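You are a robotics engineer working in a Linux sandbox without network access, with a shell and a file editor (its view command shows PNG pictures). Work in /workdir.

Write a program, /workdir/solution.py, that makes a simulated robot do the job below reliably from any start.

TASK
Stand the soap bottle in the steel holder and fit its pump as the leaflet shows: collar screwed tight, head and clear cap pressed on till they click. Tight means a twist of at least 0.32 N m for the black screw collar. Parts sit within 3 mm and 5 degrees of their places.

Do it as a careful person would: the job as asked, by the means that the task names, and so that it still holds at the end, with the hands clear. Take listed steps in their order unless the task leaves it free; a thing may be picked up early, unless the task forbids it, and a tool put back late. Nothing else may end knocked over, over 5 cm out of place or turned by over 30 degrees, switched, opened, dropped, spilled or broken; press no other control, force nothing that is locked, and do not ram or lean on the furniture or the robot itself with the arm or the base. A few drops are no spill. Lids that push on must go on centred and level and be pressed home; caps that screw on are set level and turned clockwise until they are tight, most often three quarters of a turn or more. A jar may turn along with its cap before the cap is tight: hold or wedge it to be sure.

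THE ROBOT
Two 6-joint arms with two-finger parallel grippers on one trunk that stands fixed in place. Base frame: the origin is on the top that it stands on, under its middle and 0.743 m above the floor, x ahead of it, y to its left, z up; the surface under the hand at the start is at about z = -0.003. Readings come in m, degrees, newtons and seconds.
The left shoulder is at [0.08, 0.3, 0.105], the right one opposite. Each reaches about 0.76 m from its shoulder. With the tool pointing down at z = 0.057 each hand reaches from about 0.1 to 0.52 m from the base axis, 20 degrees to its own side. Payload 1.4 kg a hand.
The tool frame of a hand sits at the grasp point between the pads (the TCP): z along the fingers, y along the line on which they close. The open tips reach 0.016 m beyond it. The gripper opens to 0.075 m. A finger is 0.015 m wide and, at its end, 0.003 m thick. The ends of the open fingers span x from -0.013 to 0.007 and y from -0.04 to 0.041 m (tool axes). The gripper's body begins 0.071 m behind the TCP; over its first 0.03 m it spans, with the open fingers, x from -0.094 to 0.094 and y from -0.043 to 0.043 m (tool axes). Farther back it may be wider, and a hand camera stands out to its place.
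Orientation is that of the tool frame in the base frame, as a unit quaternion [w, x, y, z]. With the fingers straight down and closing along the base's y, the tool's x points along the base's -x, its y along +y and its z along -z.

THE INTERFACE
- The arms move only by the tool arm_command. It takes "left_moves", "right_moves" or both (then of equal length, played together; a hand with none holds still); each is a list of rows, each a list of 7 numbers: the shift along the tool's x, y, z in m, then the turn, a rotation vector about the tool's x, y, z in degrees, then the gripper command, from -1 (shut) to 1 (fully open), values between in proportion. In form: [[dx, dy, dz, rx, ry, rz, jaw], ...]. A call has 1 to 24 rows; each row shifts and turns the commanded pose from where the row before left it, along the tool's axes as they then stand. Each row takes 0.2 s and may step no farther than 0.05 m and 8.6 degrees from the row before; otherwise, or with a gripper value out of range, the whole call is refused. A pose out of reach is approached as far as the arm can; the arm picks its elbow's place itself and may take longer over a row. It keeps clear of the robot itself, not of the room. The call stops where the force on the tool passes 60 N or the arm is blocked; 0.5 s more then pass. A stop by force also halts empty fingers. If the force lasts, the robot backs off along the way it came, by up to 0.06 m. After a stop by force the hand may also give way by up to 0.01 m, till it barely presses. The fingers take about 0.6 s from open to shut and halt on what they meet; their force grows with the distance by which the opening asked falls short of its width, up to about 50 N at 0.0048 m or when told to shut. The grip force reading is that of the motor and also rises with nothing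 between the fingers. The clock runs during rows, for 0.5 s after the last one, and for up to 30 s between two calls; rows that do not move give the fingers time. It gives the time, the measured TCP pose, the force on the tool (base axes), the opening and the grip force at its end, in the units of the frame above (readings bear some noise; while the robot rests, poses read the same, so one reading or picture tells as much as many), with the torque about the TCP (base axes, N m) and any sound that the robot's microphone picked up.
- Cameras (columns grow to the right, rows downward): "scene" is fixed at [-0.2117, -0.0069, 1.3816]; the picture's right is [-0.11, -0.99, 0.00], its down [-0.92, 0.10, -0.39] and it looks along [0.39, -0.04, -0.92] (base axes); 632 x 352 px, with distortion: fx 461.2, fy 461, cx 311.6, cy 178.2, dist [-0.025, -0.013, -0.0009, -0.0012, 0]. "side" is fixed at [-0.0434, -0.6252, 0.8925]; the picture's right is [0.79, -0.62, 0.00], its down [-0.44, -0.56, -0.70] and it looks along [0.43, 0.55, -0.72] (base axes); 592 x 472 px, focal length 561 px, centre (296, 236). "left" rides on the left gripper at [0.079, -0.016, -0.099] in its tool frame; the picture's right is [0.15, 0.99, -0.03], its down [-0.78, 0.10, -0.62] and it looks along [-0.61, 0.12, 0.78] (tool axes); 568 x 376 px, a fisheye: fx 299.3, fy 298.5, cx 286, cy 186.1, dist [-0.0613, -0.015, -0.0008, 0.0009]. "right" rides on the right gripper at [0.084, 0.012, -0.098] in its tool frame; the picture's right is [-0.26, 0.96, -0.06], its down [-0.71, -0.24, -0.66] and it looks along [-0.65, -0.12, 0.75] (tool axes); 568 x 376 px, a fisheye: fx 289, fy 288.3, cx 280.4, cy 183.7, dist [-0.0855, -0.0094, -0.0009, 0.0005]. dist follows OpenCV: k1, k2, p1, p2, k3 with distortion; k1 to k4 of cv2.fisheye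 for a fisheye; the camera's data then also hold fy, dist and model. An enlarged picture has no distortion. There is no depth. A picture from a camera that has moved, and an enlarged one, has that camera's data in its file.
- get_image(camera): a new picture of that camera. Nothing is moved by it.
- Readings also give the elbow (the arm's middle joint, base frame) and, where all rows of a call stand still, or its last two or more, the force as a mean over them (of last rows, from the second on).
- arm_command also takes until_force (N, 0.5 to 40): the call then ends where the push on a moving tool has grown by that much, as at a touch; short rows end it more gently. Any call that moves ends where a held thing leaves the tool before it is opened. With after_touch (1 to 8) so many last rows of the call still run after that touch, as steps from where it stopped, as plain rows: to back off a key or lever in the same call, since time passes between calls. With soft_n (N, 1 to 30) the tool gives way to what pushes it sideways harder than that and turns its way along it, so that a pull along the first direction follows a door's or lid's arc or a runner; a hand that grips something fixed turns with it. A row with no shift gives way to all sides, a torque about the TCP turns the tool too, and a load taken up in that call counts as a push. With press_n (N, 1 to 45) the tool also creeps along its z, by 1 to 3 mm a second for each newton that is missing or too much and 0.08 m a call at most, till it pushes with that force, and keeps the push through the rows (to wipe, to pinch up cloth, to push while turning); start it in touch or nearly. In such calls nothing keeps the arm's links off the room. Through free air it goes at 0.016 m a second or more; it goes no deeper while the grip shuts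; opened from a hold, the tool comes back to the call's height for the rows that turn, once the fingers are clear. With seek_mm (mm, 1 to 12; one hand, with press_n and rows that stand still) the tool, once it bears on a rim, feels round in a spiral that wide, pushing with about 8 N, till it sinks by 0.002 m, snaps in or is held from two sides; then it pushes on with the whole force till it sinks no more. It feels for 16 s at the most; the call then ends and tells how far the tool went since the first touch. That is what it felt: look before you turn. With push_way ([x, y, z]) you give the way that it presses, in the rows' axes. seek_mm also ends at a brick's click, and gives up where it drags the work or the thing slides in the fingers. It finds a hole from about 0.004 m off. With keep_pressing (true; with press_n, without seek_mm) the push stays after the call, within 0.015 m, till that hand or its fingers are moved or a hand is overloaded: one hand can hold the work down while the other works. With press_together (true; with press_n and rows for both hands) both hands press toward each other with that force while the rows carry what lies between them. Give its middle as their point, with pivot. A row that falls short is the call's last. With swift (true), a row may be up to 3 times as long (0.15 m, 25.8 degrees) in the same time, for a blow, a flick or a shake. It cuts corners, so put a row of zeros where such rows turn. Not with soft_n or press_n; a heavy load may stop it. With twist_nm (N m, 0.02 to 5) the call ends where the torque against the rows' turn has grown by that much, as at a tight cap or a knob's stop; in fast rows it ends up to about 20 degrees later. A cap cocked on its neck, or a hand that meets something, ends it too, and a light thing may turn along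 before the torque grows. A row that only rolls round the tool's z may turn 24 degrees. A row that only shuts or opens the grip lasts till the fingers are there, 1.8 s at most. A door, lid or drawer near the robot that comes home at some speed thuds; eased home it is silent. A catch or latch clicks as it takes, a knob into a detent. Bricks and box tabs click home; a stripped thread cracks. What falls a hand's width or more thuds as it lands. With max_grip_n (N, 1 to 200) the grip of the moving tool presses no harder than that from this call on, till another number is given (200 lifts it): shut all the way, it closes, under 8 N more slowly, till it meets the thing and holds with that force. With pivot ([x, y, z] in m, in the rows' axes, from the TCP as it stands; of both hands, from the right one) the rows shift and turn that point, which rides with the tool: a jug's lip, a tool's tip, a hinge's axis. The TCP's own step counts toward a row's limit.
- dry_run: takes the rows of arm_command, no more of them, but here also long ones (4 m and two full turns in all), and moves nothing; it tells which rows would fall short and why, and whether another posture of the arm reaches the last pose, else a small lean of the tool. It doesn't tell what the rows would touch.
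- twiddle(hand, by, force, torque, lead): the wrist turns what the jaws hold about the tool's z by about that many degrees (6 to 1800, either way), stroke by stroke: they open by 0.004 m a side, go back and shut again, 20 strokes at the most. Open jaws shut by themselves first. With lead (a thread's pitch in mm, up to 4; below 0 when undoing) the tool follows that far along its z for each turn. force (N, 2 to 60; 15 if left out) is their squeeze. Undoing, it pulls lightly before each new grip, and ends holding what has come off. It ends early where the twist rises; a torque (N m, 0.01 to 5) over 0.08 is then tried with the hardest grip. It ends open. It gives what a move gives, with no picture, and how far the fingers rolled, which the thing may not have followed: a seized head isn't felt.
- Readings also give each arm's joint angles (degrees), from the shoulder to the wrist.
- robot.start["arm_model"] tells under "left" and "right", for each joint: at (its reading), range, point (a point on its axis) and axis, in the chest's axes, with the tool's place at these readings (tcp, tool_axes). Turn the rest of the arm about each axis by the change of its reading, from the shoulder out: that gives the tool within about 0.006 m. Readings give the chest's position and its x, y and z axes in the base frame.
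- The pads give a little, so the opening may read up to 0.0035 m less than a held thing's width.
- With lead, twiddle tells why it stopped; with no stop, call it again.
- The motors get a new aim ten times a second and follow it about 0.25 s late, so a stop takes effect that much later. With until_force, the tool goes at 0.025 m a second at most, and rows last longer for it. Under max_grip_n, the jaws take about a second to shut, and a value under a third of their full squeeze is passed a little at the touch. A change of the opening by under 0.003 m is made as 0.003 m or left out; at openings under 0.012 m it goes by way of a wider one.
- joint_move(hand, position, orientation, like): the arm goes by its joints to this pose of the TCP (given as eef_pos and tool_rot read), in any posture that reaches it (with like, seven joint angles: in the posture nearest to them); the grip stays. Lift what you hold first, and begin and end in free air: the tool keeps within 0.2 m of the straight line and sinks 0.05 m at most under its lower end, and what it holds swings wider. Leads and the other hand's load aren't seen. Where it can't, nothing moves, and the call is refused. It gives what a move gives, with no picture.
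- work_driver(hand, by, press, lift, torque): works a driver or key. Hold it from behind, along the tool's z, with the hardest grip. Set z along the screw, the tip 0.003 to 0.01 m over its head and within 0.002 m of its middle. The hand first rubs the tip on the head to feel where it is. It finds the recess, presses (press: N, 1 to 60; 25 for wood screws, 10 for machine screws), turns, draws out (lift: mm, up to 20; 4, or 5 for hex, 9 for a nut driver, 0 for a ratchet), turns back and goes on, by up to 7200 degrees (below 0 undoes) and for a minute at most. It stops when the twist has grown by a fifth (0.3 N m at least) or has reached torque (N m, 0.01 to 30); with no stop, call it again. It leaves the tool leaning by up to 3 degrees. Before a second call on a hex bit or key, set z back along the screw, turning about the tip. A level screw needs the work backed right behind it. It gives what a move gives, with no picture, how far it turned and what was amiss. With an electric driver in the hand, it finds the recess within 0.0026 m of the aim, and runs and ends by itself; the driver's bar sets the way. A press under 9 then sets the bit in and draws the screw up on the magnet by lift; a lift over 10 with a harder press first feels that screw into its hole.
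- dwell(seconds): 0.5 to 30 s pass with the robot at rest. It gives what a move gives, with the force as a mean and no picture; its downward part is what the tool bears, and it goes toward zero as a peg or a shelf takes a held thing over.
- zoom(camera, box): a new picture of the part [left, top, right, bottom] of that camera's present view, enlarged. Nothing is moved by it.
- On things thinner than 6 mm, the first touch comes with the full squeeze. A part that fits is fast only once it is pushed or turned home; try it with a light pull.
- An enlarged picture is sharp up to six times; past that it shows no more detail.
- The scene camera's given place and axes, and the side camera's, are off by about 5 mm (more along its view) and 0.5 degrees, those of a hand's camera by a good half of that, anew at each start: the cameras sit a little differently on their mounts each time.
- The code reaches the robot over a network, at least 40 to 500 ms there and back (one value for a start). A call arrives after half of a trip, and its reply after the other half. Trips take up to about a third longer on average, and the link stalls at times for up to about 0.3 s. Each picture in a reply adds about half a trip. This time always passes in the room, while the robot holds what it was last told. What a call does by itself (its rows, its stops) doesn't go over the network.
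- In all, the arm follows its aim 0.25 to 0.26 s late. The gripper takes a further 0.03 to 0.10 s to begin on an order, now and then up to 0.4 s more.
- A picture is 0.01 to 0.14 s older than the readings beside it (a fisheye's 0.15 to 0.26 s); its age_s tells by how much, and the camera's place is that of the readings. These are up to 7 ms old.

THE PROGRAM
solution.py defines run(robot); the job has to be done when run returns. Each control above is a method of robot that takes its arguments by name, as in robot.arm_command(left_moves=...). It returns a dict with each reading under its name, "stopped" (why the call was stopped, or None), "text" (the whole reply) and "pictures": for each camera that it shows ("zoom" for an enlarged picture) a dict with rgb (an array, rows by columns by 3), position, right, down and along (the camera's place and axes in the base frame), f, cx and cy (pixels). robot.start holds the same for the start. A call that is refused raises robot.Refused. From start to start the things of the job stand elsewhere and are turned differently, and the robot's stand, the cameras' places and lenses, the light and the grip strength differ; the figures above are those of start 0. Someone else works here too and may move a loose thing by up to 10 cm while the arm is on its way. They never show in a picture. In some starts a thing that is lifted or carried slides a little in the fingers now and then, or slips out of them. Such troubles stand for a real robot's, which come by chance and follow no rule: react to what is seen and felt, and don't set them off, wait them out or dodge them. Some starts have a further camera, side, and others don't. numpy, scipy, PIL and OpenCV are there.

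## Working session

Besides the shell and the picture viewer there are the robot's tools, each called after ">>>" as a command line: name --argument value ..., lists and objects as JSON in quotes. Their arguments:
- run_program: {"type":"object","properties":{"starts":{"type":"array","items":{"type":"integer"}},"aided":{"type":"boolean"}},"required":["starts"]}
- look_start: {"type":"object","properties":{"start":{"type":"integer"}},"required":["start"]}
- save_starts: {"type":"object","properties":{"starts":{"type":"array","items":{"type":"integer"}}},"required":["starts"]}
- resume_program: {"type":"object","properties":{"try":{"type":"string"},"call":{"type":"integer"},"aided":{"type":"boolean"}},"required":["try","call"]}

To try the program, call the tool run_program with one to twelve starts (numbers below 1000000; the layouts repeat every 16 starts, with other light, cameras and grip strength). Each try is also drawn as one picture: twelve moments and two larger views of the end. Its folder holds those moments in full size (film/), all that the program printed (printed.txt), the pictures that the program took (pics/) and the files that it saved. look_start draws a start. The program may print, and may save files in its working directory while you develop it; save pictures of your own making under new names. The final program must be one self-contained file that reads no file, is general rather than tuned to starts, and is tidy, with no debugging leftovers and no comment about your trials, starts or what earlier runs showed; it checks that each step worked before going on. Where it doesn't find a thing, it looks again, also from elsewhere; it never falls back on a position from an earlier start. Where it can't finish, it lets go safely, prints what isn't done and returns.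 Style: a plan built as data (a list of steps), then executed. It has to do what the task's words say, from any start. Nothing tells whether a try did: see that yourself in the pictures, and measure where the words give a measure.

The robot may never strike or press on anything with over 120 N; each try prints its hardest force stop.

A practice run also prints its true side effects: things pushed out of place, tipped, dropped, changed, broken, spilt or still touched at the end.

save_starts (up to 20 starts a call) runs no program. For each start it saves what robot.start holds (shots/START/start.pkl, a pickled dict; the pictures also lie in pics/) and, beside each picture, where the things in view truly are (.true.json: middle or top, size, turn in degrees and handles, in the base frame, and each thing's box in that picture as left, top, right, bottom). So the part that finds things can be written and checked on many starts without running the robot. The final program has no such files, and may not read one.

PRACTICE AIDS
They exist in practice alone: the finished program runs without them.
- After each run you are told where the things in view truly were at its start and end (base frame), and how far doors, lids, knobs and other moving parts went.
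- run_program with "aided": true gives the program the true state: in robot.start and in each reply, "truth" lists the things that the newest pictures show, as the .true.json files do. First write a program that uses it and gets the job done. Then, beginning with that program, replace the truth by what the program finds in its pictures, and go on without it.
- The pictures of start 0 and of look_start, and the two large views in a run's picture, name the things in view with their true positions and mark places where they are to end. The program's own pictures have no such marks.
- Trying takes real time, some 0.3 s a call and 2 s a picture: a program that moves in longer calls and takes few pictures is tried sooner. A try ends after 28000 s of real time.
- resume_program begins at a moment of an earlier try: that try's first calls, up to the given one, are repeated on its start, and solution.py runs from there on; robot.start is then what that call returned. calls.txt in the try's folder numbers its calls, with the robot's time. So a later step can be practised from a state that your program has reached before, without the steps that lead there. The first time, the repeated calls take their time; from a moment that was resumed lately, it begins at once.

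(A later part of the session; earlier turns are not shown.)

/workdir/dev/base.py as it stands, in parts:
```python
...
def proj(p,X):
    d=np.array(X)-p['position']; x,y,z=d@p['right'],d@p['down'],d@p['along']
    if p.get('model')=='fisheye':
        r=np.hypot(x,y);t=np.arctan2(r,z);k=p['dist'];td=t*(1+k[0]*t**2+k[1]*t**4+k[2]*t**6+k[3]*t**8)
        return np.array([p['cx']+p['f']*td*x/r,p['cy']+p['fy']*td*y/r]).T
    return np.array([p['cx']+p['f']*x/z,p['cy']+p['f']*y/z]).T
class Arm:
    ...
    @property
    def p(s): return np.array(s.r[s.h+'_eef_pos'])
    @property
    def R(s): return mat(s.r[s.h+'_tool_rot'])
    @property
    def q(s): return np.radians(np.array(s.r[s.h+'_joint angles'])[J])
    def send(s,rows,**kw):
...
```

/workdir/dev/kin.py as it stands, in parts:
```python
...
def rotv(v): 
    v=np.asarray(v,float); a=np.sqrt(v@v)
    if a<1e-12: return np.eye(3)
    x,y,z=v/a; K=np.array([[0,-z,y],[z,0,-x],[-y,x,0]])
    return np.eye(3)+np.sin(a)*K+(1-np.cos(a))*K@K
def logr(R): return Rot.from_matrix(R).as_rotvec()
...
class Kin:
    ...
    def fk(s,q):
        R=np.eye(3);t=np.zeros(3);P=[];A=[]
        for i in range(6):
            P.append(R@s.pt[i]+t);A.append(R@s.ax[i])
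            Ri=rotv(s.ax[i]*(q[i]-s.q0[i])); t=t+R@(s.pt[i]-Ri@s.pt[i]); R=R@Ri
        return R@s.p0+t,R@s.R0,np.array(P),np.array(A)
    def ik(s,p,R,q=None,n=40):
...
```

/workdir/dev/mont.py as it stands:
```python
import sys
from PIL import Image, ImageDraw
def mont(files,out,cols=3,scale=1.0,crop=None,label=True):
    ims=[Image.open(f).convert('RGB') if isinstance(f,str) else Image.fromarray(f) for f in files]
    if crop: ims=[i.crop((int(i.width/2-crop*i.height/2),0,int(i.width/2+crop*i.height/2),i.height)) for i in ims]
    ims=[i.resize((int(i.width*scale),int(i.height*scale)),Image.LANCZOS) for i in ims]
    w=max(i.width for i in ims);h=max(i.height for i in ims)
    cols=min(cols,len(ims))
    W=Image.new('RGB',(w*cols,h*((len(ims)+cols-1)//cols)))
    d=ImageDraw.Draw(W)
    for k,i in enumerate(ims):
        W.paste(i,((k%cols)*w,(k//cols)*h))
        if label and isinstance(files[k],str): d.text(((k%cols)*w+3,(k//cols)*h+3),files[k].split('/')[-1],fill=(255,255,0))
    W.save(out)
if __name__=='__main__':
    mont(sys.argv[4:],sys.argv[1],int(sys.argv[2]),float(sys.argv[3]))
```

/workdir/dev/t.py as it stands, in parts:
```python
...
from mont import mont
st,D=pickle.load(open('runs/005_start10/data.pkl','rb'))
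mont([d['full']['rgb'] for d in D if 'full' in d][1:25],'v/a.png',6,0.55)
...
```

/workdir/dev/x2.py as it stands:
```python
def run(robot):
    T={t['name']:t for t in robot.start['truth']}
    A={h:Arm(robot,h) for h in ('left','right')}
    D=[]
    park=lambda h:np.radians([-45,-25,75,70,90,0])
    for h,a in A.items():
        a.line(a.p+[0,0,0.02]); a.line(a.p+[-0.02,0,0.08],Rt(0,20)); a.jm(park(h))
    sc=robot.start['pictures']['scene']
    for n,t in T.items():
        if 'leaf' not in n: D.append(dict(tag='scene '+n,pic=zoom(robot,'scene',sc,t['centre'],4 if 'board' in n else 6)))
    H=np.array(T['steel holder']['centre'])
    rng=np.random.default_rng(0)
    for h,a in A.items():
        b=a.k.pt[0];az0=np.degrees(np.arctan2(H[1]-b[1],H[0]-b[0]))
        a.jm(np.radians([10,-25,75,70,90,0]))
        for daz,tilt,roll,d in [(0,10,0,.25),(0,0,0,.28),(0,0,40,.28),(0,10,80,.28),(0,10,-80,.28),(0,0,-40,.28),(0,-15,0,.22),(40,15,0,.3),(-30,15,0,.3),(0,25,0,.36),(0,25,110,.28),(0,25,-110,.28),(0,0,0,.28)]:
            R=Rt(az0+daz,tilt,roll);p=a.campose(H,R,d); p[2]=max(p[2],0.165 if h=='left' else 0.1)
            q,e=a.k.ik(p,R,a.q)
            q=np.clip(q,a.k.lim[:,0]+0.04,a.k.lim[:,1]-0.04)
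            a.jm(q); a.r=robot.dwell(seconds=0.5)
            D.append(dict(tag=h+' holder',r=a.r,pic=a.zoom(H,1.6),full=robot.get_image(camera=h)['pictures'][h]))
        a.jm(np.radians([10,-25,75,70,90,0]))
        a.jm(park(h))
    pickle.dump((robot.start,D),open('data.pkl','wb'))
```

View /workdir/v/a.png

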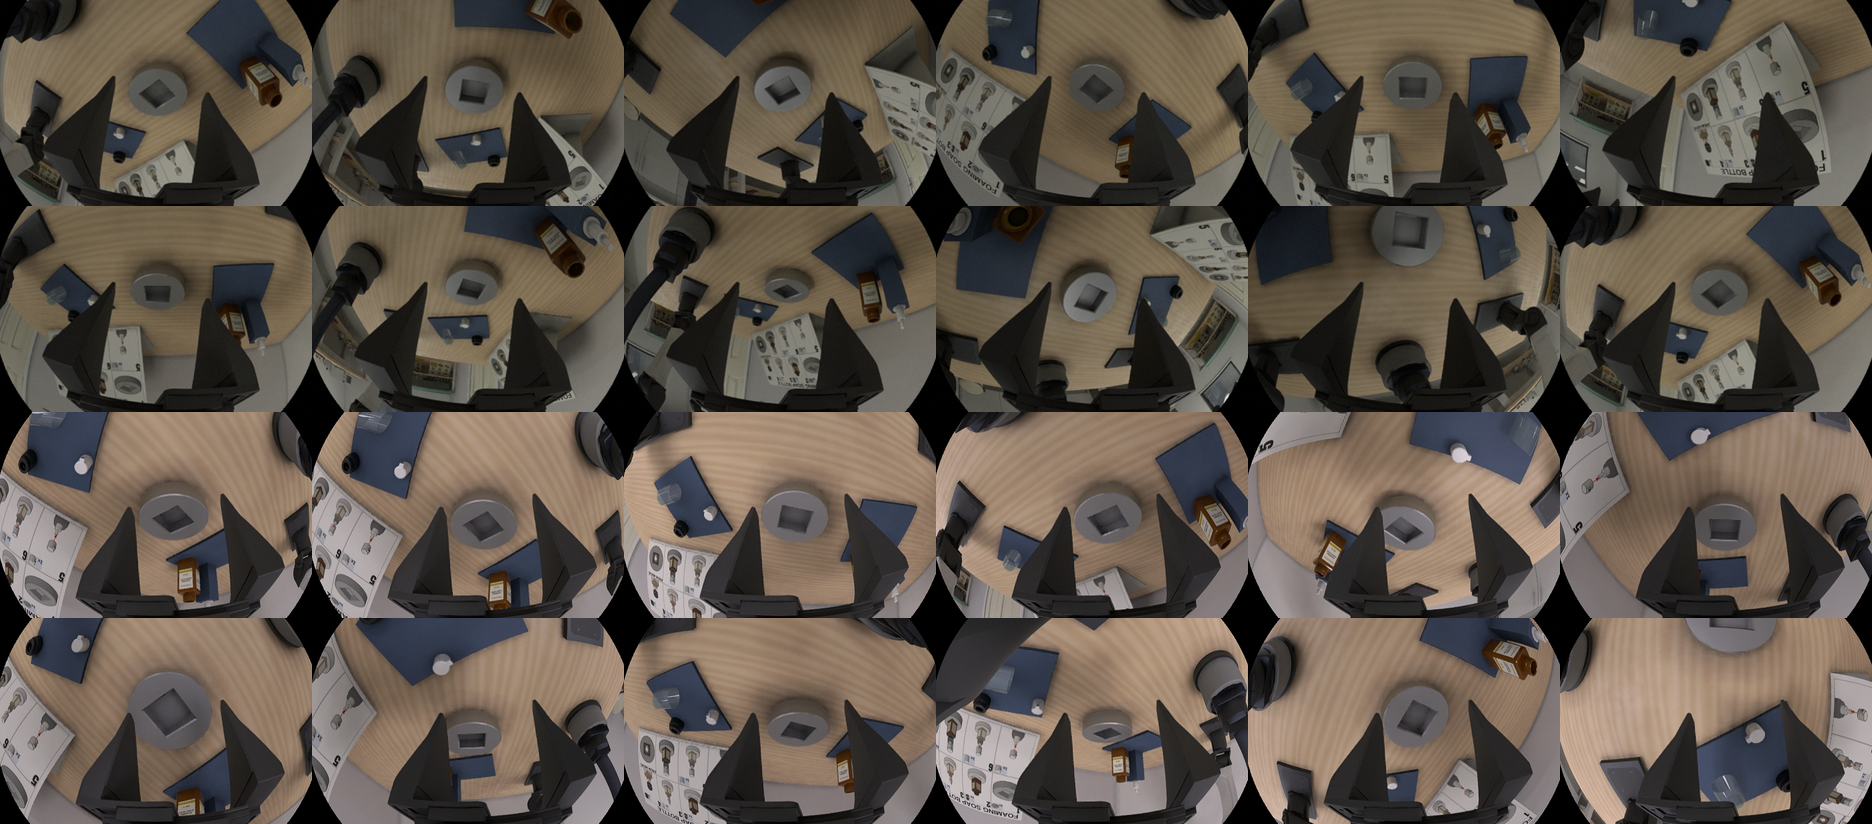

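View /workdir/v/b.png

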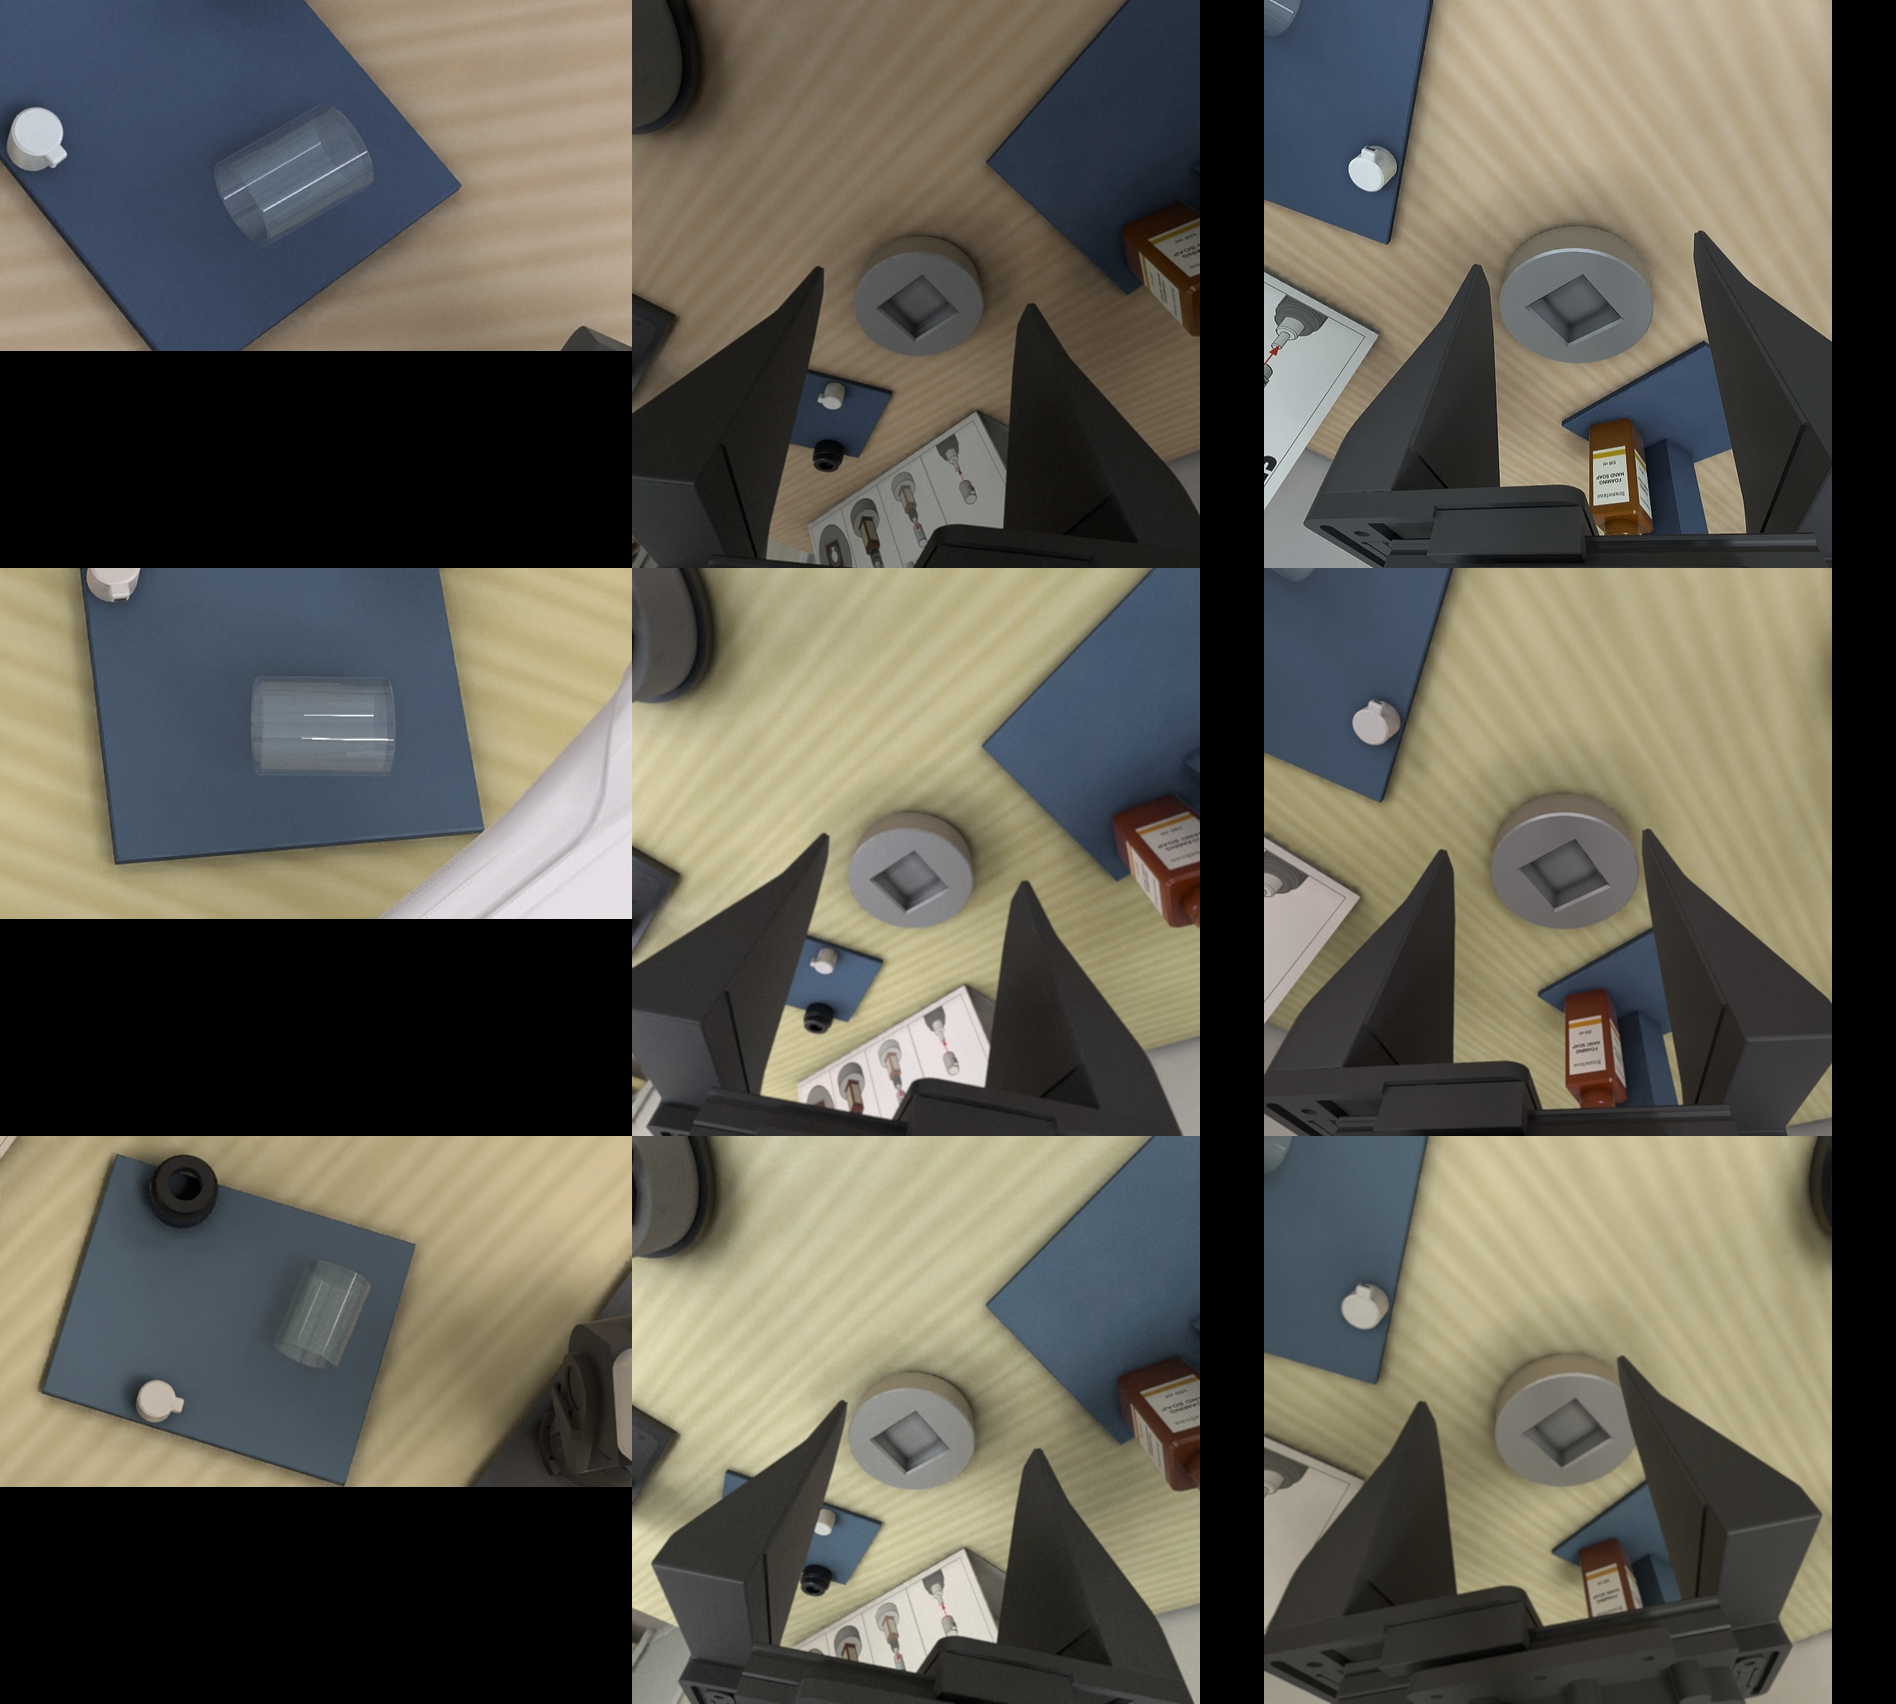

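```bash
cd /workdir
cat > dev/vis0.py <<'EOF'
import numpy as np, cv2
from scipy.spatial import ConvexHull
from kin import *
def pose(p=(0,0,0),R=np.eye(3)):
    T=np.eye(4);T[:3,:3]=R;T[:3,3]=p;return T
inv=np.linalg.inv
def apply(T,X): return np.asarray(X)@T[:3,:3].T+T[:3,3]
def nudge(v): return pose(v[:3],rotv(v[3:6]))
def rz(d): return rotv([0,0,np.radians(d)])
def ring(r,z,n=32):
    a=(np.arange(n)+.5)*2*np.pi/n; return np.c_[r*np.cos(a),r*np.sin(a),np.full(n,z)]
def hull(P): return np.unique(ConvexHull(P).equations.round(7),axis=0)
def hidden(X,eye,planes,shrink=3e-4):
    a=X@planes[:,:3].T+planes[:,3]+shrink; b=planes[:,:3]@eye+planes[:,3]+shrink
    t=a/(a-b+1e-15)
    lo=np.where(a>0,np.where(b>0,2,t),0).max(1); hi=np.where((a<=0)&(b>0),t,1).min(1)
    return lo<hi
class View:
    def __init__(s,p):
        s.p=p;s.rgb=p['rgb'];s.T=pose(p['position'],Rot.from_matrix(np.array([p['right'],p['down'],p['along']]).T).as_matrix())
        s.img=cv2.GaussianBlur(np.log(s.rgb.astype(np.float32)+25),(0,0),0.8)
    def pc(s,Y):
        p=s.p;x,y,z=Y.T
        if p.get('model')=='fisheye':
            r=np.hypot(x,y);t=np.arctan2(r,z);k=p['dist'];td=t*(1+k[0]*t**2+k[1]*t**4+k[2]*t**6+k[3]*t**8)
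            return np.array([p['cx']+p['f']*td*x/r,p['cy']+p['fy']*td*y/r]).T
        z=np.maximum(z,1e-3)
        return np.array([p['cx']+p['f']*x/z,p['cy']+p['f']*y/z]).T
    def edges(s,u,n,w):
        k=np.arange(-int(w)-2,int(w)+3,dtype=np.float32); t=np.c_[-n[:,1],n[:,0]]
        prof=0
        for o in (-2,0,2):
            P=((u+o*t)[:,None]+k[None,:,None]*n[:,None]).astype(np.float32)
            prof=prof+cv2.remap(s.img,P[...,0],P[...,1],cv2.INTER_LINEAR,borderMode=cv2.BORDER_REPLICATE)/3
        g=np.linalg.norm(prof[:,2:]-prof[:,:-2],axis=2)
        a,b,c=g[:,:-2],g[:,1:-1],g[:,2:]
        d=k[2:-2]+np.clip(0.5*(a-c)/np.minimum(a-2*b+c,-1e-6),-.5,.5)
        st=b/(b+0.1)*((b>=a)&(b>=c)&(b>0.015))
        i=(st*np.exp(-(d/w)**2)).argmax(1);r=np.arange(len(u))
        return d[r,i],st[r,i]
class Shape:
    def __init__(s): s.P=[];s.D=[];s.sides=[];s.solids=[]
    def line(s,a,b,step=0.004):
        a,b=np.array(a,float),np.array(b,float);n=max(2,int(np.linalg.norm(b-a)/step)) if step<1 else step
        s.P.append(a+np.outer((np.arange(n)+.5)/n,b-a));s.D.append(np.tile((b-a)/np.linalg.norm(b-a),(n,1)));return s
    def loop(s,P,step=0.004):
        for a,b in zip(P,np.roll(P,-1,0)): s.line(a,b,step)
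        return s
    def circle(s,r,z,n=48):
        P=ring(r,z,n);s.P.append(P);s.D.append(np.c_[-P[:,1],P[:,0],0*P[:,0]]/r);return s
    def drum(s,r,z0,z1):
        s.sides.append((r,z0,z1));s.solids.append(hull(np.r_[ring(r,z0),ring(r,z1)]));return s
    def outline(s,eye):
        P,D=list(s.P),list(s.D);d=np.hypot(*eye[:2]);a0=np.arctan2(eye[1],eye[0])
        for r,z0,z1 in s.sides:
            if d>r*1.05:
                for a in (a0+np.arccos(r/d),a0-np.arccos(r/d)):
                    z=np.linspace(z0,z1,12)[1:-1];P.append(np.c_[0*z+r*np.cos(a),0*z+r*np.sin(a),z]);D.append(np.tile([0,0,1.],(len(z),1)))
        return np.vstack(P),np.vstack(D)
def rect(a,b,z): return np.array([[a,b,z],[-a,b,z],[-a,-b,z],[a,-b,z]])
def visible(bodies,eye):
    out=[]
    for sh,T in bodies:
        P,D=sh.outline(apply(inv(T),eye));X=apply(T,P);ok=np.ones(len(P),bool)
        for s2,T2 in bodies:
            I=inv(T2);Y=apply(I,X);e=apply(I,eye)
            for pl in s2.solids: ok&=~hidden(Y,e,pl)
        out.append((P[ok],D[ok],ok))
    return out
EOF
cat > dev/cal0.py <<'EOF'
import sys,pickle; sys.path.insert(0,'dev')
from vis0 import *
from mont import mont
from scipy.optimize import least_squares
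np.set_printoptions(precision=2,suppress=True,linewidth=170)
def mat(q): return Rot.from_quat(np.roll(q,-1)).as_matrix()
def process(run):
    st,D=pickle.load(open(run+'/data.pkl','rb'))
    T={t['name']:t for t in st['truth']};z0=T['steel holder']['foot_top_z'][0]
    def mk(g):
        B=[]
        for j,n in enumerate(('bottle board','cap board')):
            t=T[n];a,b=np.array(t['size'][:2])/2+g[5*j:5*j+2]
            sh=Shape().loop(rect(a,b,0.0072),30).loop(rect(a,b,0.0003),30);sh.solids.append(hull(np.r_[rect(a,b,0.0075),rect(a,b,0)]))
            B.append((sh,pose([*(t['centre'][:2]+g[5*j+2:5*j+4]),z0],rz(t['yaw']+g[5*j+4]*1000))))
        t=T['steel holder'];r=t['size'][0]/2+g[10];h=t['size'][2]+g[11]
        sh=Shape().circle(r,h-0.0012).drum(r,0,h-0.0012).loop(rect(r*.465+g[12],r*.465+g[12],h),12)
        B.append((sh,pose([*(t['centre'][:2]+g[13:15]),z0],rz(t['yaw']+g[15]*1000))))
        return B
    g=np.zeros(16);B=mk(g);V=[]
    def pts(B,Tc,oks=None):
        if oks is None: vs=visible(B,Tc[:3,3]);oks=[v[2] for v in vs]
        else: vs=[[a[ok] for a in sh.outline(apply(inv(Tb),Tc[:3,3]))] for (sh,Tb),ok in zip(B,oks)]
        return np.vstack([apply(Tb,v[0]) for v,(_,Tb) in zip(vs,B)]),np.vstack([v[1]@Tb[:3,:3].T for v,(_,Tb) in zip(vs,B)]),oks
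    def meas(v,Tc,X,Dd,w):
        I=inv(Tc);u=v.pc(apply(I,X));t=v.pc(apply(I,X+1e-4*Dd))-u;t/=np.linalg.norm(t,axis=1)[:,None]+1e-12;n=np.c_[t[:,1],-t[:,0]]
        ok=(u>5).all(1)&(u<np.array(v.rgb.shape[1::-1])-6).all(1)
        d,s=v.edges(np.clip(u,0,1000),n,w);ui=np.clip(u,0,np.array(v.rgb.shape[1::-1])-1).astype(int);s=s*ok*~v.dark[ui[:,1],ui[:,0]]
        return u+d[:,None]*n,n,s,d,ok
    def refine(v,Tc,ws):
        X,Dd,_=pts(B,Tc)
        for w in ws:
            e,n,s,d,ok=meas(v,Tc,X,Dd,w)
            f=lambda x:((v.pc(apply(inv(Tc@nudge(x)),X))-e)*n).sum(1)
            r0=f(np.zeros(6));Jm=np.array([(f(np.eye(6)[i]*1e-5)-r0)/1e-5 for i in range(6)]).T
            E=inv(v.T)@Tc;x0=np.r_[E[:3,3],logr(E[:3,:3])];L=np.diag(1/np.array([.008]*3+[.07]*3)**2);x=np.zeros(6)
            for _ in range(5):
                r=r0+Jm@x;W=s/(1+(r/(w/3))**2)/(w)**2;x=-np.linalg.solve(Jm.T@(Jm*W[:,None])+L,Jm.T@(W*r0)+L@x0)
            Tc=Tc@nudge(x)
        return Tc,(s*np.exp(-d**2)).sum()
    for d in D:
        if 'full' not in d: continue
        v=View(d['full']);h=d['tag'].split()[0]
        stack=np.array([e['full']['rgb'] for e in D if e['tag']==d['tag']]).astype(float).max(3)
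        v.dark=cv2.dilate((np.percentile(stack,90,axis=0)<np.percentile(stack,85)*0.6).astype(np.uint8),np.ones((7,7)))>0
        best=max((refine(v,v.T@nudge(np.r_[0,0,0,a,b,0]),[16,16,12,8,8,5,3,2]) for a in (-.06,0,.06) for b in (-.06,0,.06)),key=lambda r:r[1])
        v.Tc,v.sc=refine(v,best[0],[3,2,2,2]);v.d=d;v.h=h
        if v.sc>70: V.append(v)
    for it in range(3):
        M=[]
        for v in V:
            X,Dd,oks=pts(B,v.Tc);M.append((oks,meas(v,v.Tc,X,Dd,2)))
        A=np.eye(16)/0.0004**2;A[12,12]/=25;b=A@g
        Bs=[mk(g+np.eye(16)[i]*1e-5) for i in range(16)]
        for v,(oks,(e,n,s,d,ok)) in zip(V,M):
            f=lambda B,x:((v.pc(apply(inv(v.Tc@nudge(x)),pts(B,v.Tc,oks)[0]))-e)*n).sum(1)
            z=np.zeros(6);r0=f(B,z);Jx=np.array([(f(B,np.eye(6)[i]*1e-5)-r0)/1e-5 for i in range(6)]).T;Jg=np.array([(f(Bi,z)-r0)/1e-5 for Bi in Bs]).T
            W=np.sqrt(s/(1+(r0/.6)**2))/1.5;Jx*=W[:,None];Jg*=W[:,None];r0=r0*W;Pm=np.eye(len(r0))-Jx@np.linalg.pinv(Jx)
            A+=Jg.T@Pm@Jg;b+=Jg.T@Pm@r0
        g=g-np.linalg.solve(A,b);B=mk(g)
        for v in V: v.Tc,v.sc=refine(v,v.Tc,[3,2,2])
    print(g*1000);out=[];ims=[]
    for v in V:
        r=v.d['r'];Tt=pose(r[v.h+'_eef_pos'],mat(r[v.h+'_tool_rot']));Tr=v.Tc@inv(v.T)@Tt
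        print(v.h,int(v.sc),np.array(r[v.h+'_joint angles'])[J].round().astype(int),'dp',(Tr[:3,3]-Tt[:3,3])*1000,'rot(tool)',np.degrees(logr(Tt[:3,:3].T@Tr[:3,:3])),'rot(w)',np.degrees(logr(Tr[:3,:3]@Tt[:3,:3].T)))
        out.append((v.h,r,Tt,v.T,v.Tc));im=v.rgb.copy()
        for u in v.pc(apply(inv(v.Tc),pts(B,v.Tc)[0])): cv2.circle(im,tuple(np.round(u).astype(int)),0,(255,0,0))
        ims.append(im)
    pickle.dump((st,out),open(run+'/cal.pkl','wb'));mont(ims[::4],'v/a.png',3,1)
if __name__=='__main__':
    for r in sys.argv[1:]: process(r)
EOF
time python3 dev/cal0.py runs/005_start26 runs/005_start10
```

```text
[ 0.1  -0.3  -0.1   0.37 -0.2  -0.53 -0.12 -0.18 -0.22  0.32 -0.07 -0.44 -0.09  0.28 -0.14 -0.05]
left 179 [58  2 92 75 90  0] dp [ 0.75  1.39 -7.23] rot(tool) [-1.13  0.75  1.88] rot(w) [ 1.43 -0.85 -1.62]
left 176 [59 10 85 85 90  1] dp [ 1.17  0.99 -7.86] rot(tool) [-1.25  0.44  1.55] rot(w) [ 1.02 -0.83 -1.56]
left 197 [ 53  13  81  86  90 -45] dp [-0.   -0.69 -5.49] rot(tool) [-0.59  0.93  2.01] rot(w) [ 0.84 -0.72 -2.01]
left 175 [ 48   9  87  76  88 -90] dp [ 0.68 -2.57 -5.41] rot(tool) [0.4  0.78 2.03] rot(w) [ 0.96 -0.56 -1.91]
left 222 [68  8 87 74 91 89] dp [-1.83  1.04 -9.86] rot(tool) [-1.36 -0.37  1.74] rot(w) [ 1.54 -0.12 -1.62]
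left 228 [66 14 79 85 91 48] dp [-1.91  1.68 -8.06] rot(tool) [-1.3   0.25  1.87] rot(w) [ 1.37 -0.23 -1.82]
left 112 [59 40 33 87 90  1] dp [-2.69 -0.49 -9.03] rot(tool) [-1.44  0.94  2.26] rot(w) [ 1.92 -1.3  -1.64]
left 215 [ 78   2  93  78 102  58] dp [-0.1   2.78 -8.91] rot(tool) [-1.55  0.6   1.96] rot(w) [ 2.06 -0.06 -1.53]
left 213 [ 43  -6 100  75  80 -43] dp [ 0.25 -0.7  -6.13] rot(tool) [-0.45  0.8   2.16] rot(w) [ 0.86 -0.95 -1.97]
left 216 [ 62 -37 121  71  91   3] dp [-0.01 -2.   -8.59] rot(tool) [-1.32  0.81  2.18] rot(w) [ 1.78 -1.42 -1.4 ]
left 198 [  47   -7  109   54   86 -115] dp [ 0.59 -3.83 -4.54] rot(tool) [0.61 0.25 2.29] rot(w) [ 1.16 -0.83 -1.91]
left 188 [  75  -19  125   50   96 -116] dp [-0.08 -3.   -7.12] rot(tool) [1.25 0.42 2.52] rot(w) [ 1.64 -1.46 -1.81]
left 171 [60  9 85 84 91  0] dp [-0.32  0.34 -7.37] rot(tool) [-1.1   0.64  1.9 ] rot(w) [ 1.17 -0.64 -1.86]
right 151 [ 58  -2 110  61  91   2] dp [  3.28 -10.33  -3.9 ] rot(tool) [0.97 2.83 1.23] rot(w) [-2.74  0.98 -1.41]
right 168 [58  8 97 76 90  2] dp [ 4.54 -9.22 -1.73] rot(tool) [1.03 2.45 1.29] rot(w) [-2.59  0.53 -1.31]
right 264 [61 12 90 78 90 46] dp [ 7.19 -7.71 -3.3 ] rot(tool) [2.67 1.02 1.17] rot(w) [-2.84  0.28 -1.17]
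right 224 [62  6 99 67 91 88] dp [ 9.19 -7.77 -6.13] rot(tool) [ 3.24 -0.97  1.09] rot(w) [-3.25  0.63 -1.27]
right 157 [ 49  -3 108  64  89 -86] dp [  1.84 -12.56  -5.23] rot(tool) [-2.99  0.79  0.77] rot(w) [-2.58  1.68 -0.82]
right 153 [ 53   6  97  76  90 -43] dp [  2.64 -12.39  -0.98] rot(tool) [-1.53  2.11  1.28] rot(w) [-2.25  1.34 -1.26]
right 144 [56 35 69 86 90  1] dp [ 4.39 -8.38 -0.6 ] rot(tool) [0.99 2.3  1.46] rot(w) [-2.58  0.31 -1.29]
right 163 [ 40  -7 111  69  79 -53] dp [ -0.35 -10.24  -4.02] rot(tool) [-2.25  1.91  1.45] rot(w) [-2.12  2.35 -0.88]
right 261 [ 73  -7 112  65 101  46] dp [ 7.77 -9.86 -5.81] rot(tool) [2.7  1.42 0.47] rot(w) [-2.86  0.19 -1.15]
right 178 [ 67 -42 132  65  96  12] dp [  4.63 -10.95  -7.87] rot(tool) [1.04 2.55 0.51] rot(w) [-2.49  0.9  -0.92]
right 150 [ 62 -13 121  48  93 115] dp [ 9.15 -7.3  -8.18] rot(tool) [ 2.71 -2.19  0.59] rot(w) [-3.18  1.15 -1.04]
right 170 [58  7 96 76 90  4] dp [ 4.24 -8.87 -2.14] rot(tool) [0.91 2.45 1.39] rot(w) [-2.51  0.73 -1.38]
[ 0.11 -0.24 -0.08  0.34 -0.18 -0.41 -0.05 -0.16 -0.19  0.32 -0.13 -0.41 -0.08  0.24 -0.14 -0.08]
left 172 [59  3 91 75 91  1] dp [ 1.45 -5.4  -8.06] rot(tool) [-1.13  0.46  1.73] rot(w) [ 1.17 -0.98 -1.47]
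left 172 [61 12 84 85 90  2] dp [ 1.85 -5.8  -9.09] rot(tool) [-1.1   0.35  1.4 ] rot(w) [ 0.87 -0.75 -1.41]
left 191 [ 55  13  82  86  90 -43] dp [-3.73 -6.31 -6.16] rot(tool) [-0.62  0.9   1.92] rot(w) [ 0.8  -0.73 -1.93]
left 177 [ 49   7  90  75  89 -89] dp [-4.88 -4.75 -5.82] rot(tool) [0.56 0.66 2.14] rot(w) [ 1.03 -0.38 -2.04]
left 206 [67  9 85 75 91 88] dp [  4.92  -0.16 -10.71] rot(tool) [-1.34 -0.68  1.74] rot(w) [ 1.65 -0.43 -1.54]
left 232 [66 17 76 85 91 48] dp [  2.92  -3.67 -10.01] rot(tool) [-1.35 -0.05  1.74] rot(w) [ 1.32 -0.51 -1.69]
left 219 [ 77   4  91  78 102  58] dp [ 4.69 -2.79 -9.39] rot(tool) [-1.65  0.28  1.81] rot(w) [ 2.02 -0.38 -1.36]
left 223 [ 46  -7 101  75  81 -41] dp [-2.64 -6.83 -5.66] rot(tool) [-0.41  0.67  2.06] rot(w) [ 0.73 -0.9  -1.88]
left 241 [ 66 -36 120  70  92   6] dp [ 0.09 -8.11 -6.94] rot(tool) [-1.35  0.59  2.05] rot(w) [ 1.56 -1.51 -1.29]
left 209 [  47  -10  111   54   86 -115] dp [-5.15 -3.41 -8.27] rot(tool) [ 0.55 -0.    2.23] rot(w) [ 1.05 -0.6  -1.95]
left 166 [  73  -19  126   49   96 -117] dp [ -4.79  -0.38 -11.23] rot(tool) [1.11 0.01 2.48] rot(w) [ 1.59 -1.02 -1.95]
left 167 [61 10 83 85 91  2] dp [ 0.23 -6.66 -8.65] rot(tool) [-1.07  0.43  1.79] rot(w) [ 0.96 -0.73 -1.75]
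right 186 [ 62  -4 112  61  92   6] dp [  6.54 -14.37  -3.13] rot(tool) [1.25 3.02 1.22] rot(w) [-3.06  0.85 -1.46]
right 201 [ 63   5 101  74  91   7] dp [  7.76 -12.85  -0.91] rot(tool) [1.58 2.65 1.46] rot(w) [-3.06  0.21 -1.5 ]
right 272 [66 14 89 77 90 50] dp [  8.11 -11.76  -2.39] rot(tool) [3.04 1.12 1.4 ] rot(w) [-3.23  0.28 -1.39]
right 224 [66 11 94 68 91 90] dp [  5.71 -10.95  -5.62] rot(tool) [ 3.48 -0.65  0.98] rot(w) [-3.37  0.96 -1.12]
right 131 [ 46  -8 115  62  89 -88] dp [  4.01 -11.07  -4.5 ] rot(tool) [-2.65  0.93  1.17] rot(w) [-2.38  1.43 -1.25]
right 177 [ 54   1 104  74  90 -41] dp [  5.86 -13.08  -0.16] rot(tool) [-0.8   2.62  1.48] rot(w) [-2.68  0.58 -1.48]
right 163 [59 32 74 85 89  4] dp [  8.32 -11.65   1.39] rot(tool) [1.19 2.73 1.59] rot(w) [-3.07  0.35 -1.35]
right 177 [ 41 -13 119  67  78 -53] dp [  3.77 -11.53  -3.57] rot(tool) [-1.77  2.32  1.63] rot(w) [-2.51  1.89 -1.13]
right 263 [ 78  -4 112  63 102  52] dp [  9.16 -14.43  -5.05] rot(tool) [3.16 1.5  0.62] rot(w) [-3.25  0.12 -1.42]
right 190 [ 81 -42 136  63 101  24] dp [  8.66 -15.93  -5.38] rot(tool) [1.91 2.86 0.47] rot(w) [-3.2   0.4  -1.26]
right 147 [ 63  -7 114  48  93 116] dp [ 5.51 -9.12 -8.5 ] rot(tool) [ 2.9  -1.9   0.79] rot(w) [-3.02  1.54 -1.07]
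right 192 [ 62   4 100  74  90   8] dp [  7.38 -12.71  -1.23] rot(tool) [1.39 2.66 1.54] rot(w) [-2.96  0.47 -1.54]
real	0m15.529s
user	0m16.437s
sys	0m0.432s
```

View /workdir/v/a.png

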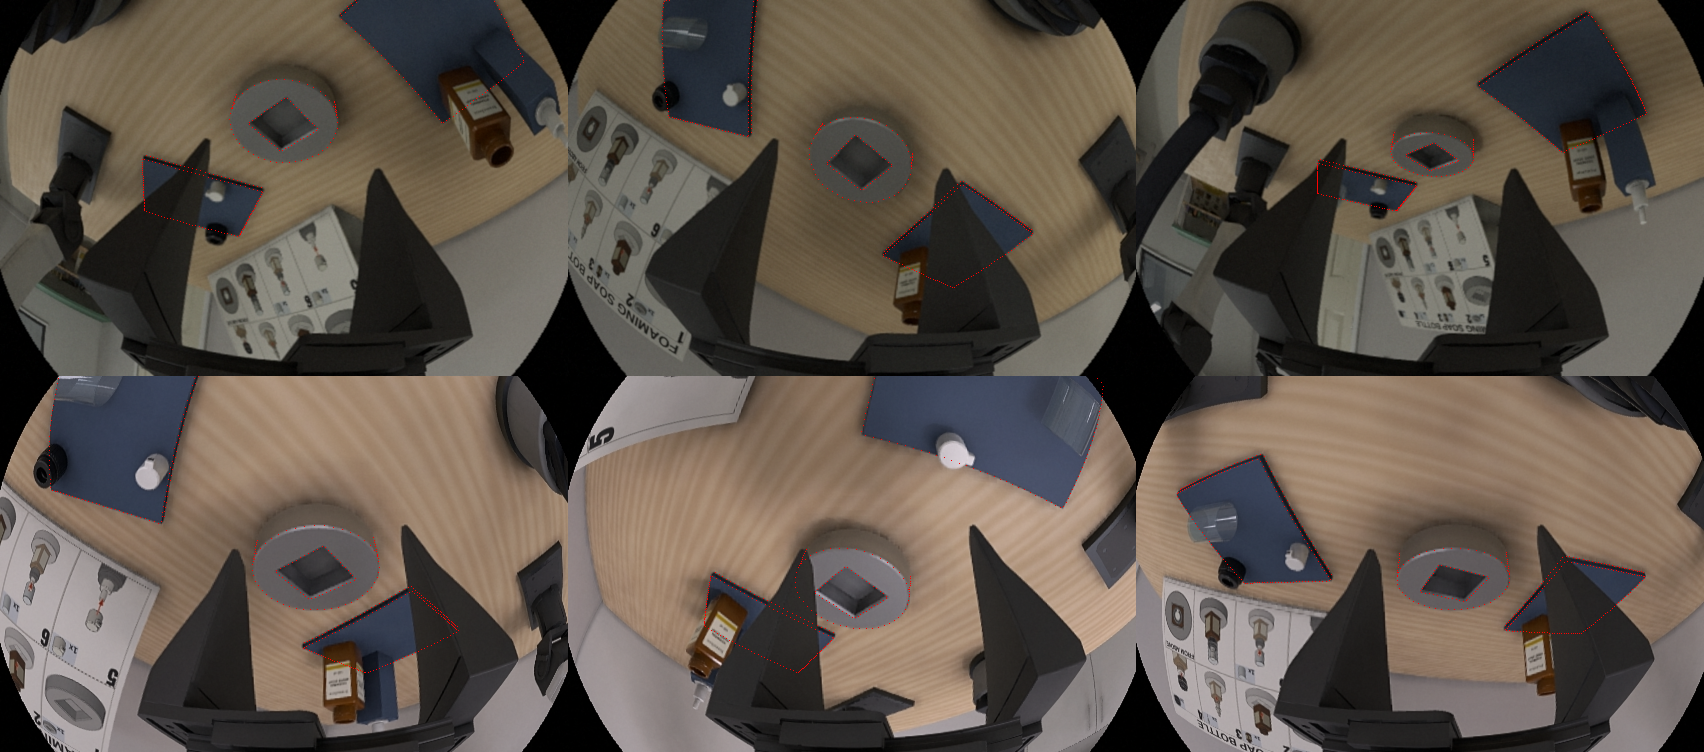

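```bash
cd /workdir; python3 dev/cal0.py runs/005_start42 >/dev/null; cat > dev/cal1.py <<'EOF'
import sys,pickle; sys.path.insert(0,'dev')
from vis0 import *
from scipy.optimize import least_squares
np.set_printoptions(precision=2,suppress=True,linewidth=190)
for h in ('left','right'):
    data=[]
    for j,run in enumerate(sys.argv[1:]):
        st,out=pickle.load(open(run+'/cal.pkl','rb'));k=Kin(st,h)
        for hh,r,Tt,Tv,Tc in out:
            if hh==h:
                q=k.ik(Tt[:3,3],Tt[:3,:3],np.radians(np.array(r[h+'_joint angles'])[J]))[0]
                p,R,P,A=k.fk(q);tau=np.cross(A,p-P)@r[h+'_wrist_force']+A@r[h+'_ft_torque']
                data.append((j,k,q,inv(Tt)@Tv,Tc,tau))
    n=len(sys.argv)-1
    def res(x):
        o=[]
        for j,k,q,M,Tc,tau in data:
            y=x[12*j:12*j+12];p,R,P,A=k.fk(q+y[:6]);Tm=Tc@inv(nudge(y[6:])@M)
            o.append(np.r_[(Tm[:3,3]-p)*1000,np.degrees(logr(Tm[:3,:3]@R.T))*3])
        return np.array(o)
    s=least_squares(lambda x:np.r_[res(x).ravel(),x/np.tile([.1]*6+[.01]*3+[.02]*3,n)],np.zeros(12*n),loss='soft_l1')
    for j in range(n):
        y=s.x[12*j:];print(h,'dq',np.degrees(y[:6]),'mount',y[6:9]*1000,np.degrees(y[9:12]))
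    r=res(s.x);print('rms',r.std(0)/[1,1,1,3,3,3])
    for d,e in list(zip(data,r))[:13]:
        p,R,P,A=d[1].fk(d[2]);Jm=np.vstack([np.cross(A,p-P).T,A.T]);print(np.degrees(d[2]).round().astype(int),e[:3],'dq',np.degrees(np.linalg.solve(Jm,np.r_[e[:3]/1000,np.radians(e[3:]/3)])),'tau',d[5])
EOF
python3 dev/cal1.py runs/005_start{10,26,42}
```

```text
left dq [ 0.63  0.54  0.18  0.02  0.72 -1.24] mount [-5.48 -2.34  5.76] [-0.45 -0.1   0.06]
left dq [ 0.63  0.42  0.06  0.23  0.71 -1.36] mount [0.52 0.38 5.34] [-0.52  0.13  0.03]
left dq [ 0.67  0.36  0.37 -0.06  0.82 -1.27] mount [ 0.94 -0.06 -2.86] [-0.22 -0.07  0.05]
rms [0.88 0.66 1.45 0.34 0.23 0.24]
[59  3 91 75 91  1] [ 0.18  1.27 -0.14] dq [-0.15 -0.37  0.42 -0.21  0.04  0.05] tau [ 0.01 -0.31 -0.2   0.02  0.07 -0.06]
[61 11 84 85 90  2] [ 1.18 -0.18 -0.19] dq [-0.29 -0.09  0.1  -0.28 -0.09  0.24] tau [-0.13  0.51  1.78  1.12  0.17 -0.08]
[ 55  13  81  86  90 -43] [-0.61 -0.5   2.58] dq [ 0.18  0.   -0.6   0.48  0.08  0.2 ] tau [ 0.06  0.55  1.54  0.96 -0.17  0.2 ]
[ 49   7  90  75  89 -89] [ 0.82 -0.55  3.4 ] dq [ 0.02  0.53 -1.39  1.13  0.12 -0.22] tau [ 0.31 -0.24 -1.34 -1.05  0.04 -0.19]
[67  9 85 75 91 88] [ 0.59  0.47 -0.88] dq [-0.13  0.02  0.16 -0.04 -0.03  0.07] tau [-0.11  0.2   0.83  0.65  0.1  -0.16]
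[66 17 75 85 91 48] [-0.43 -0.26 -0.49] dq [-0.   -0.06  0.21 -0.17 -0.14  0.21] tau [ 0.48  0.32  1.22  0.95 -0.13 -0.06]
[ 77   4  91  78 102  57] [-0.01  0.68 -1.57] dq [-0.24  0.34 -0.02  0.27 -0.35  0.15] tau [-0.4  -0.23 -1.28 -0.96  0.17  0.09]
[ 46  -7 101  75  81 -41] [-0.85  0.25  1.62] dq [ 0.05 -0.33 -0.07  0.18 -0.11 -0.18] tau [ 0.1  -0.34 -1.05 -0.58 -0.05 -0.01]
[ 66 -36 120  70  92   6] [-2.63 -1.12 -1.64] dq [ 1.72 -0.06  0.39 -0.22  1.1   1.41] tau [-0.25  0.09 -0.39 -0.37  0.25 -0.1 ]
[  47  -10  111   54   86 -115] [ 0.19 -0.07  2.21] dq [-0.01  0.08 -0.57  0.58  0.06 -0.41] tau [ 0.05  0.13  1.    0.83 -0.    0.18]
[  73  -19  125   49   95 -117] [ 0.1  -0.24 -0.85] dq [ 0.22  0.58 -0.4   0.49  0.45 -0.27] tau [ 0.09 -0.36 -1.18 -0.69  0.04 -0.13]
[61 10 83 85 91  2] [-0.51 -0.79  0.1 ] dq [ 0.07 -0.06  0.02 -0.14 -0.11  0.23] tau [ 0.08  0.52  1.5   0.88  0.08 -0.06]
[58  2 91 75 90  0] [0.45 0.95 0.23] dq [-0.18 -0.19  0.14 -0.03 -0.02 -0.04] tau [-0.09 -0.23 -0.12  0.04  0.11 -0.04]
right dq [-1.7   1.13 -0.56  2.24  0.59 -0.37] mount [ 1.25 -3.19  0.56] [ 0.37  0.11 -0.02]
right dq [-1.65  1.35 -0.87  2.45  0.64 -0.42] mount [-0.23  1.29  1.8 ] [ 0.   -0.29 -0.06]
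right dq [-1.71  1.12 -0.59  2.24  0.57 -0.29] mount [-0.61  1.01 -3.81] [-0.02 -0.51 -0.06]
rms [0.74 1.63 1.76 0.13 0.41 0.24]
[ 62  -4 112  61  92   6] [-0.24 -0.79 -0.52] dq [-0.19 -0.07  0.18 -0.01 -0.28 -0.15] tau [-0.21 -0.45 -0.61  0.01  0.12 -0.09]
[ 63   5 101  74  91   7] [0.72 0.34 0.25] dq [ 0.07 -0.03 -0.06 -0.09  0.34  0.26] tau [-0.22  0.53  1.84  1.04  0.23 -0.13]
[65 14 89 77 90 50] [1.23 1.71 0.53] dq [ 0.13  0.34 -0.62  0.16  0.41  0.21] tau [-0.11  0.5   1.51  0.94  0.29 -0.21]
[66 11 94 67 91 90] [-0.37  1.74  0.55] dq [ 0.19  0.6  -0.88  0.55  0.03 -0.08] tau [-0.52 -0.44 -1.5  -1.02  0.09  0.17]
[ 46  -8 115  62  89 -88] [-0.76  0.09 -1.1 ] dq [ 0.06  0.11  0.1   0.04 -0.11 -0.11] tau [ 0.47 -0.29 -1.07 -0.68 -0.17 -0.08]
[ 54   1 104  74  90 -41] [-0.41 -0.71  1.12] dq [ 0.09 -0.31  0.06  0.09  0.21  0.25] tau [-0.1   0.32  1.03  0.53 -0.05  0.01]
[59 32 74 85 89  4] [0.24 3.04 2.35] dq [ 0.34  0.52 -1.4   0.74  0.37  0.63] tau [-0.04  0.56  1.57  1.05  0.04 -0.1 ]
[ 41 -13 119  67  79 -53] [ 0.48  0.12 -1.27] dq [-0.25  0.67 -0.23  0.23 -0.33 -0.55] tau [ 0.18 -0.25 -1.16 -0.65 -0.18  0.01]
[ 78  -5 112  63 102  52] [ 1.   -1.85 -1.87] dq [-0.41 -0.39  0.79 -0.54 -0.25 -0.46] tau [-0.44  0.43  1.25  0.79  0.25 -0.2 ]
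[ 81 -42 136  63 101  24] [ 1.74 -4.33 -3.06] dq [-2.36 -1.24  1.06 -0.2  -1.84 -2.29] tau [ 0.1  -0.32 -1.15 -0.44 -0.09  0.13]
[ 63  -7 115  48  93 116] [0.09 1.32 0.88] dq [-0.24  0.51 -0.72  0.45 -0.64 -0.42] tau [ 0.25  0.45  1.46  0.99 -0.02 -0.15]
[ 62   4 100  74  90   8] [0.42 0.42 0.17] dq [-0.02 -0.02 -0.04 -0.09  0.08  0.2 ] tau [-0.19  0.43  1.44  0.8   0.09 -0.03]
[ 58  -2 109  62  91   2] [-0.58 -0.68 -0.41] dq [-0.01 -0.    0.1   0.11 -0.02  0.14] tau [-0.45 -0.22 -0.46 -0.15  0.23 -0.03]
```

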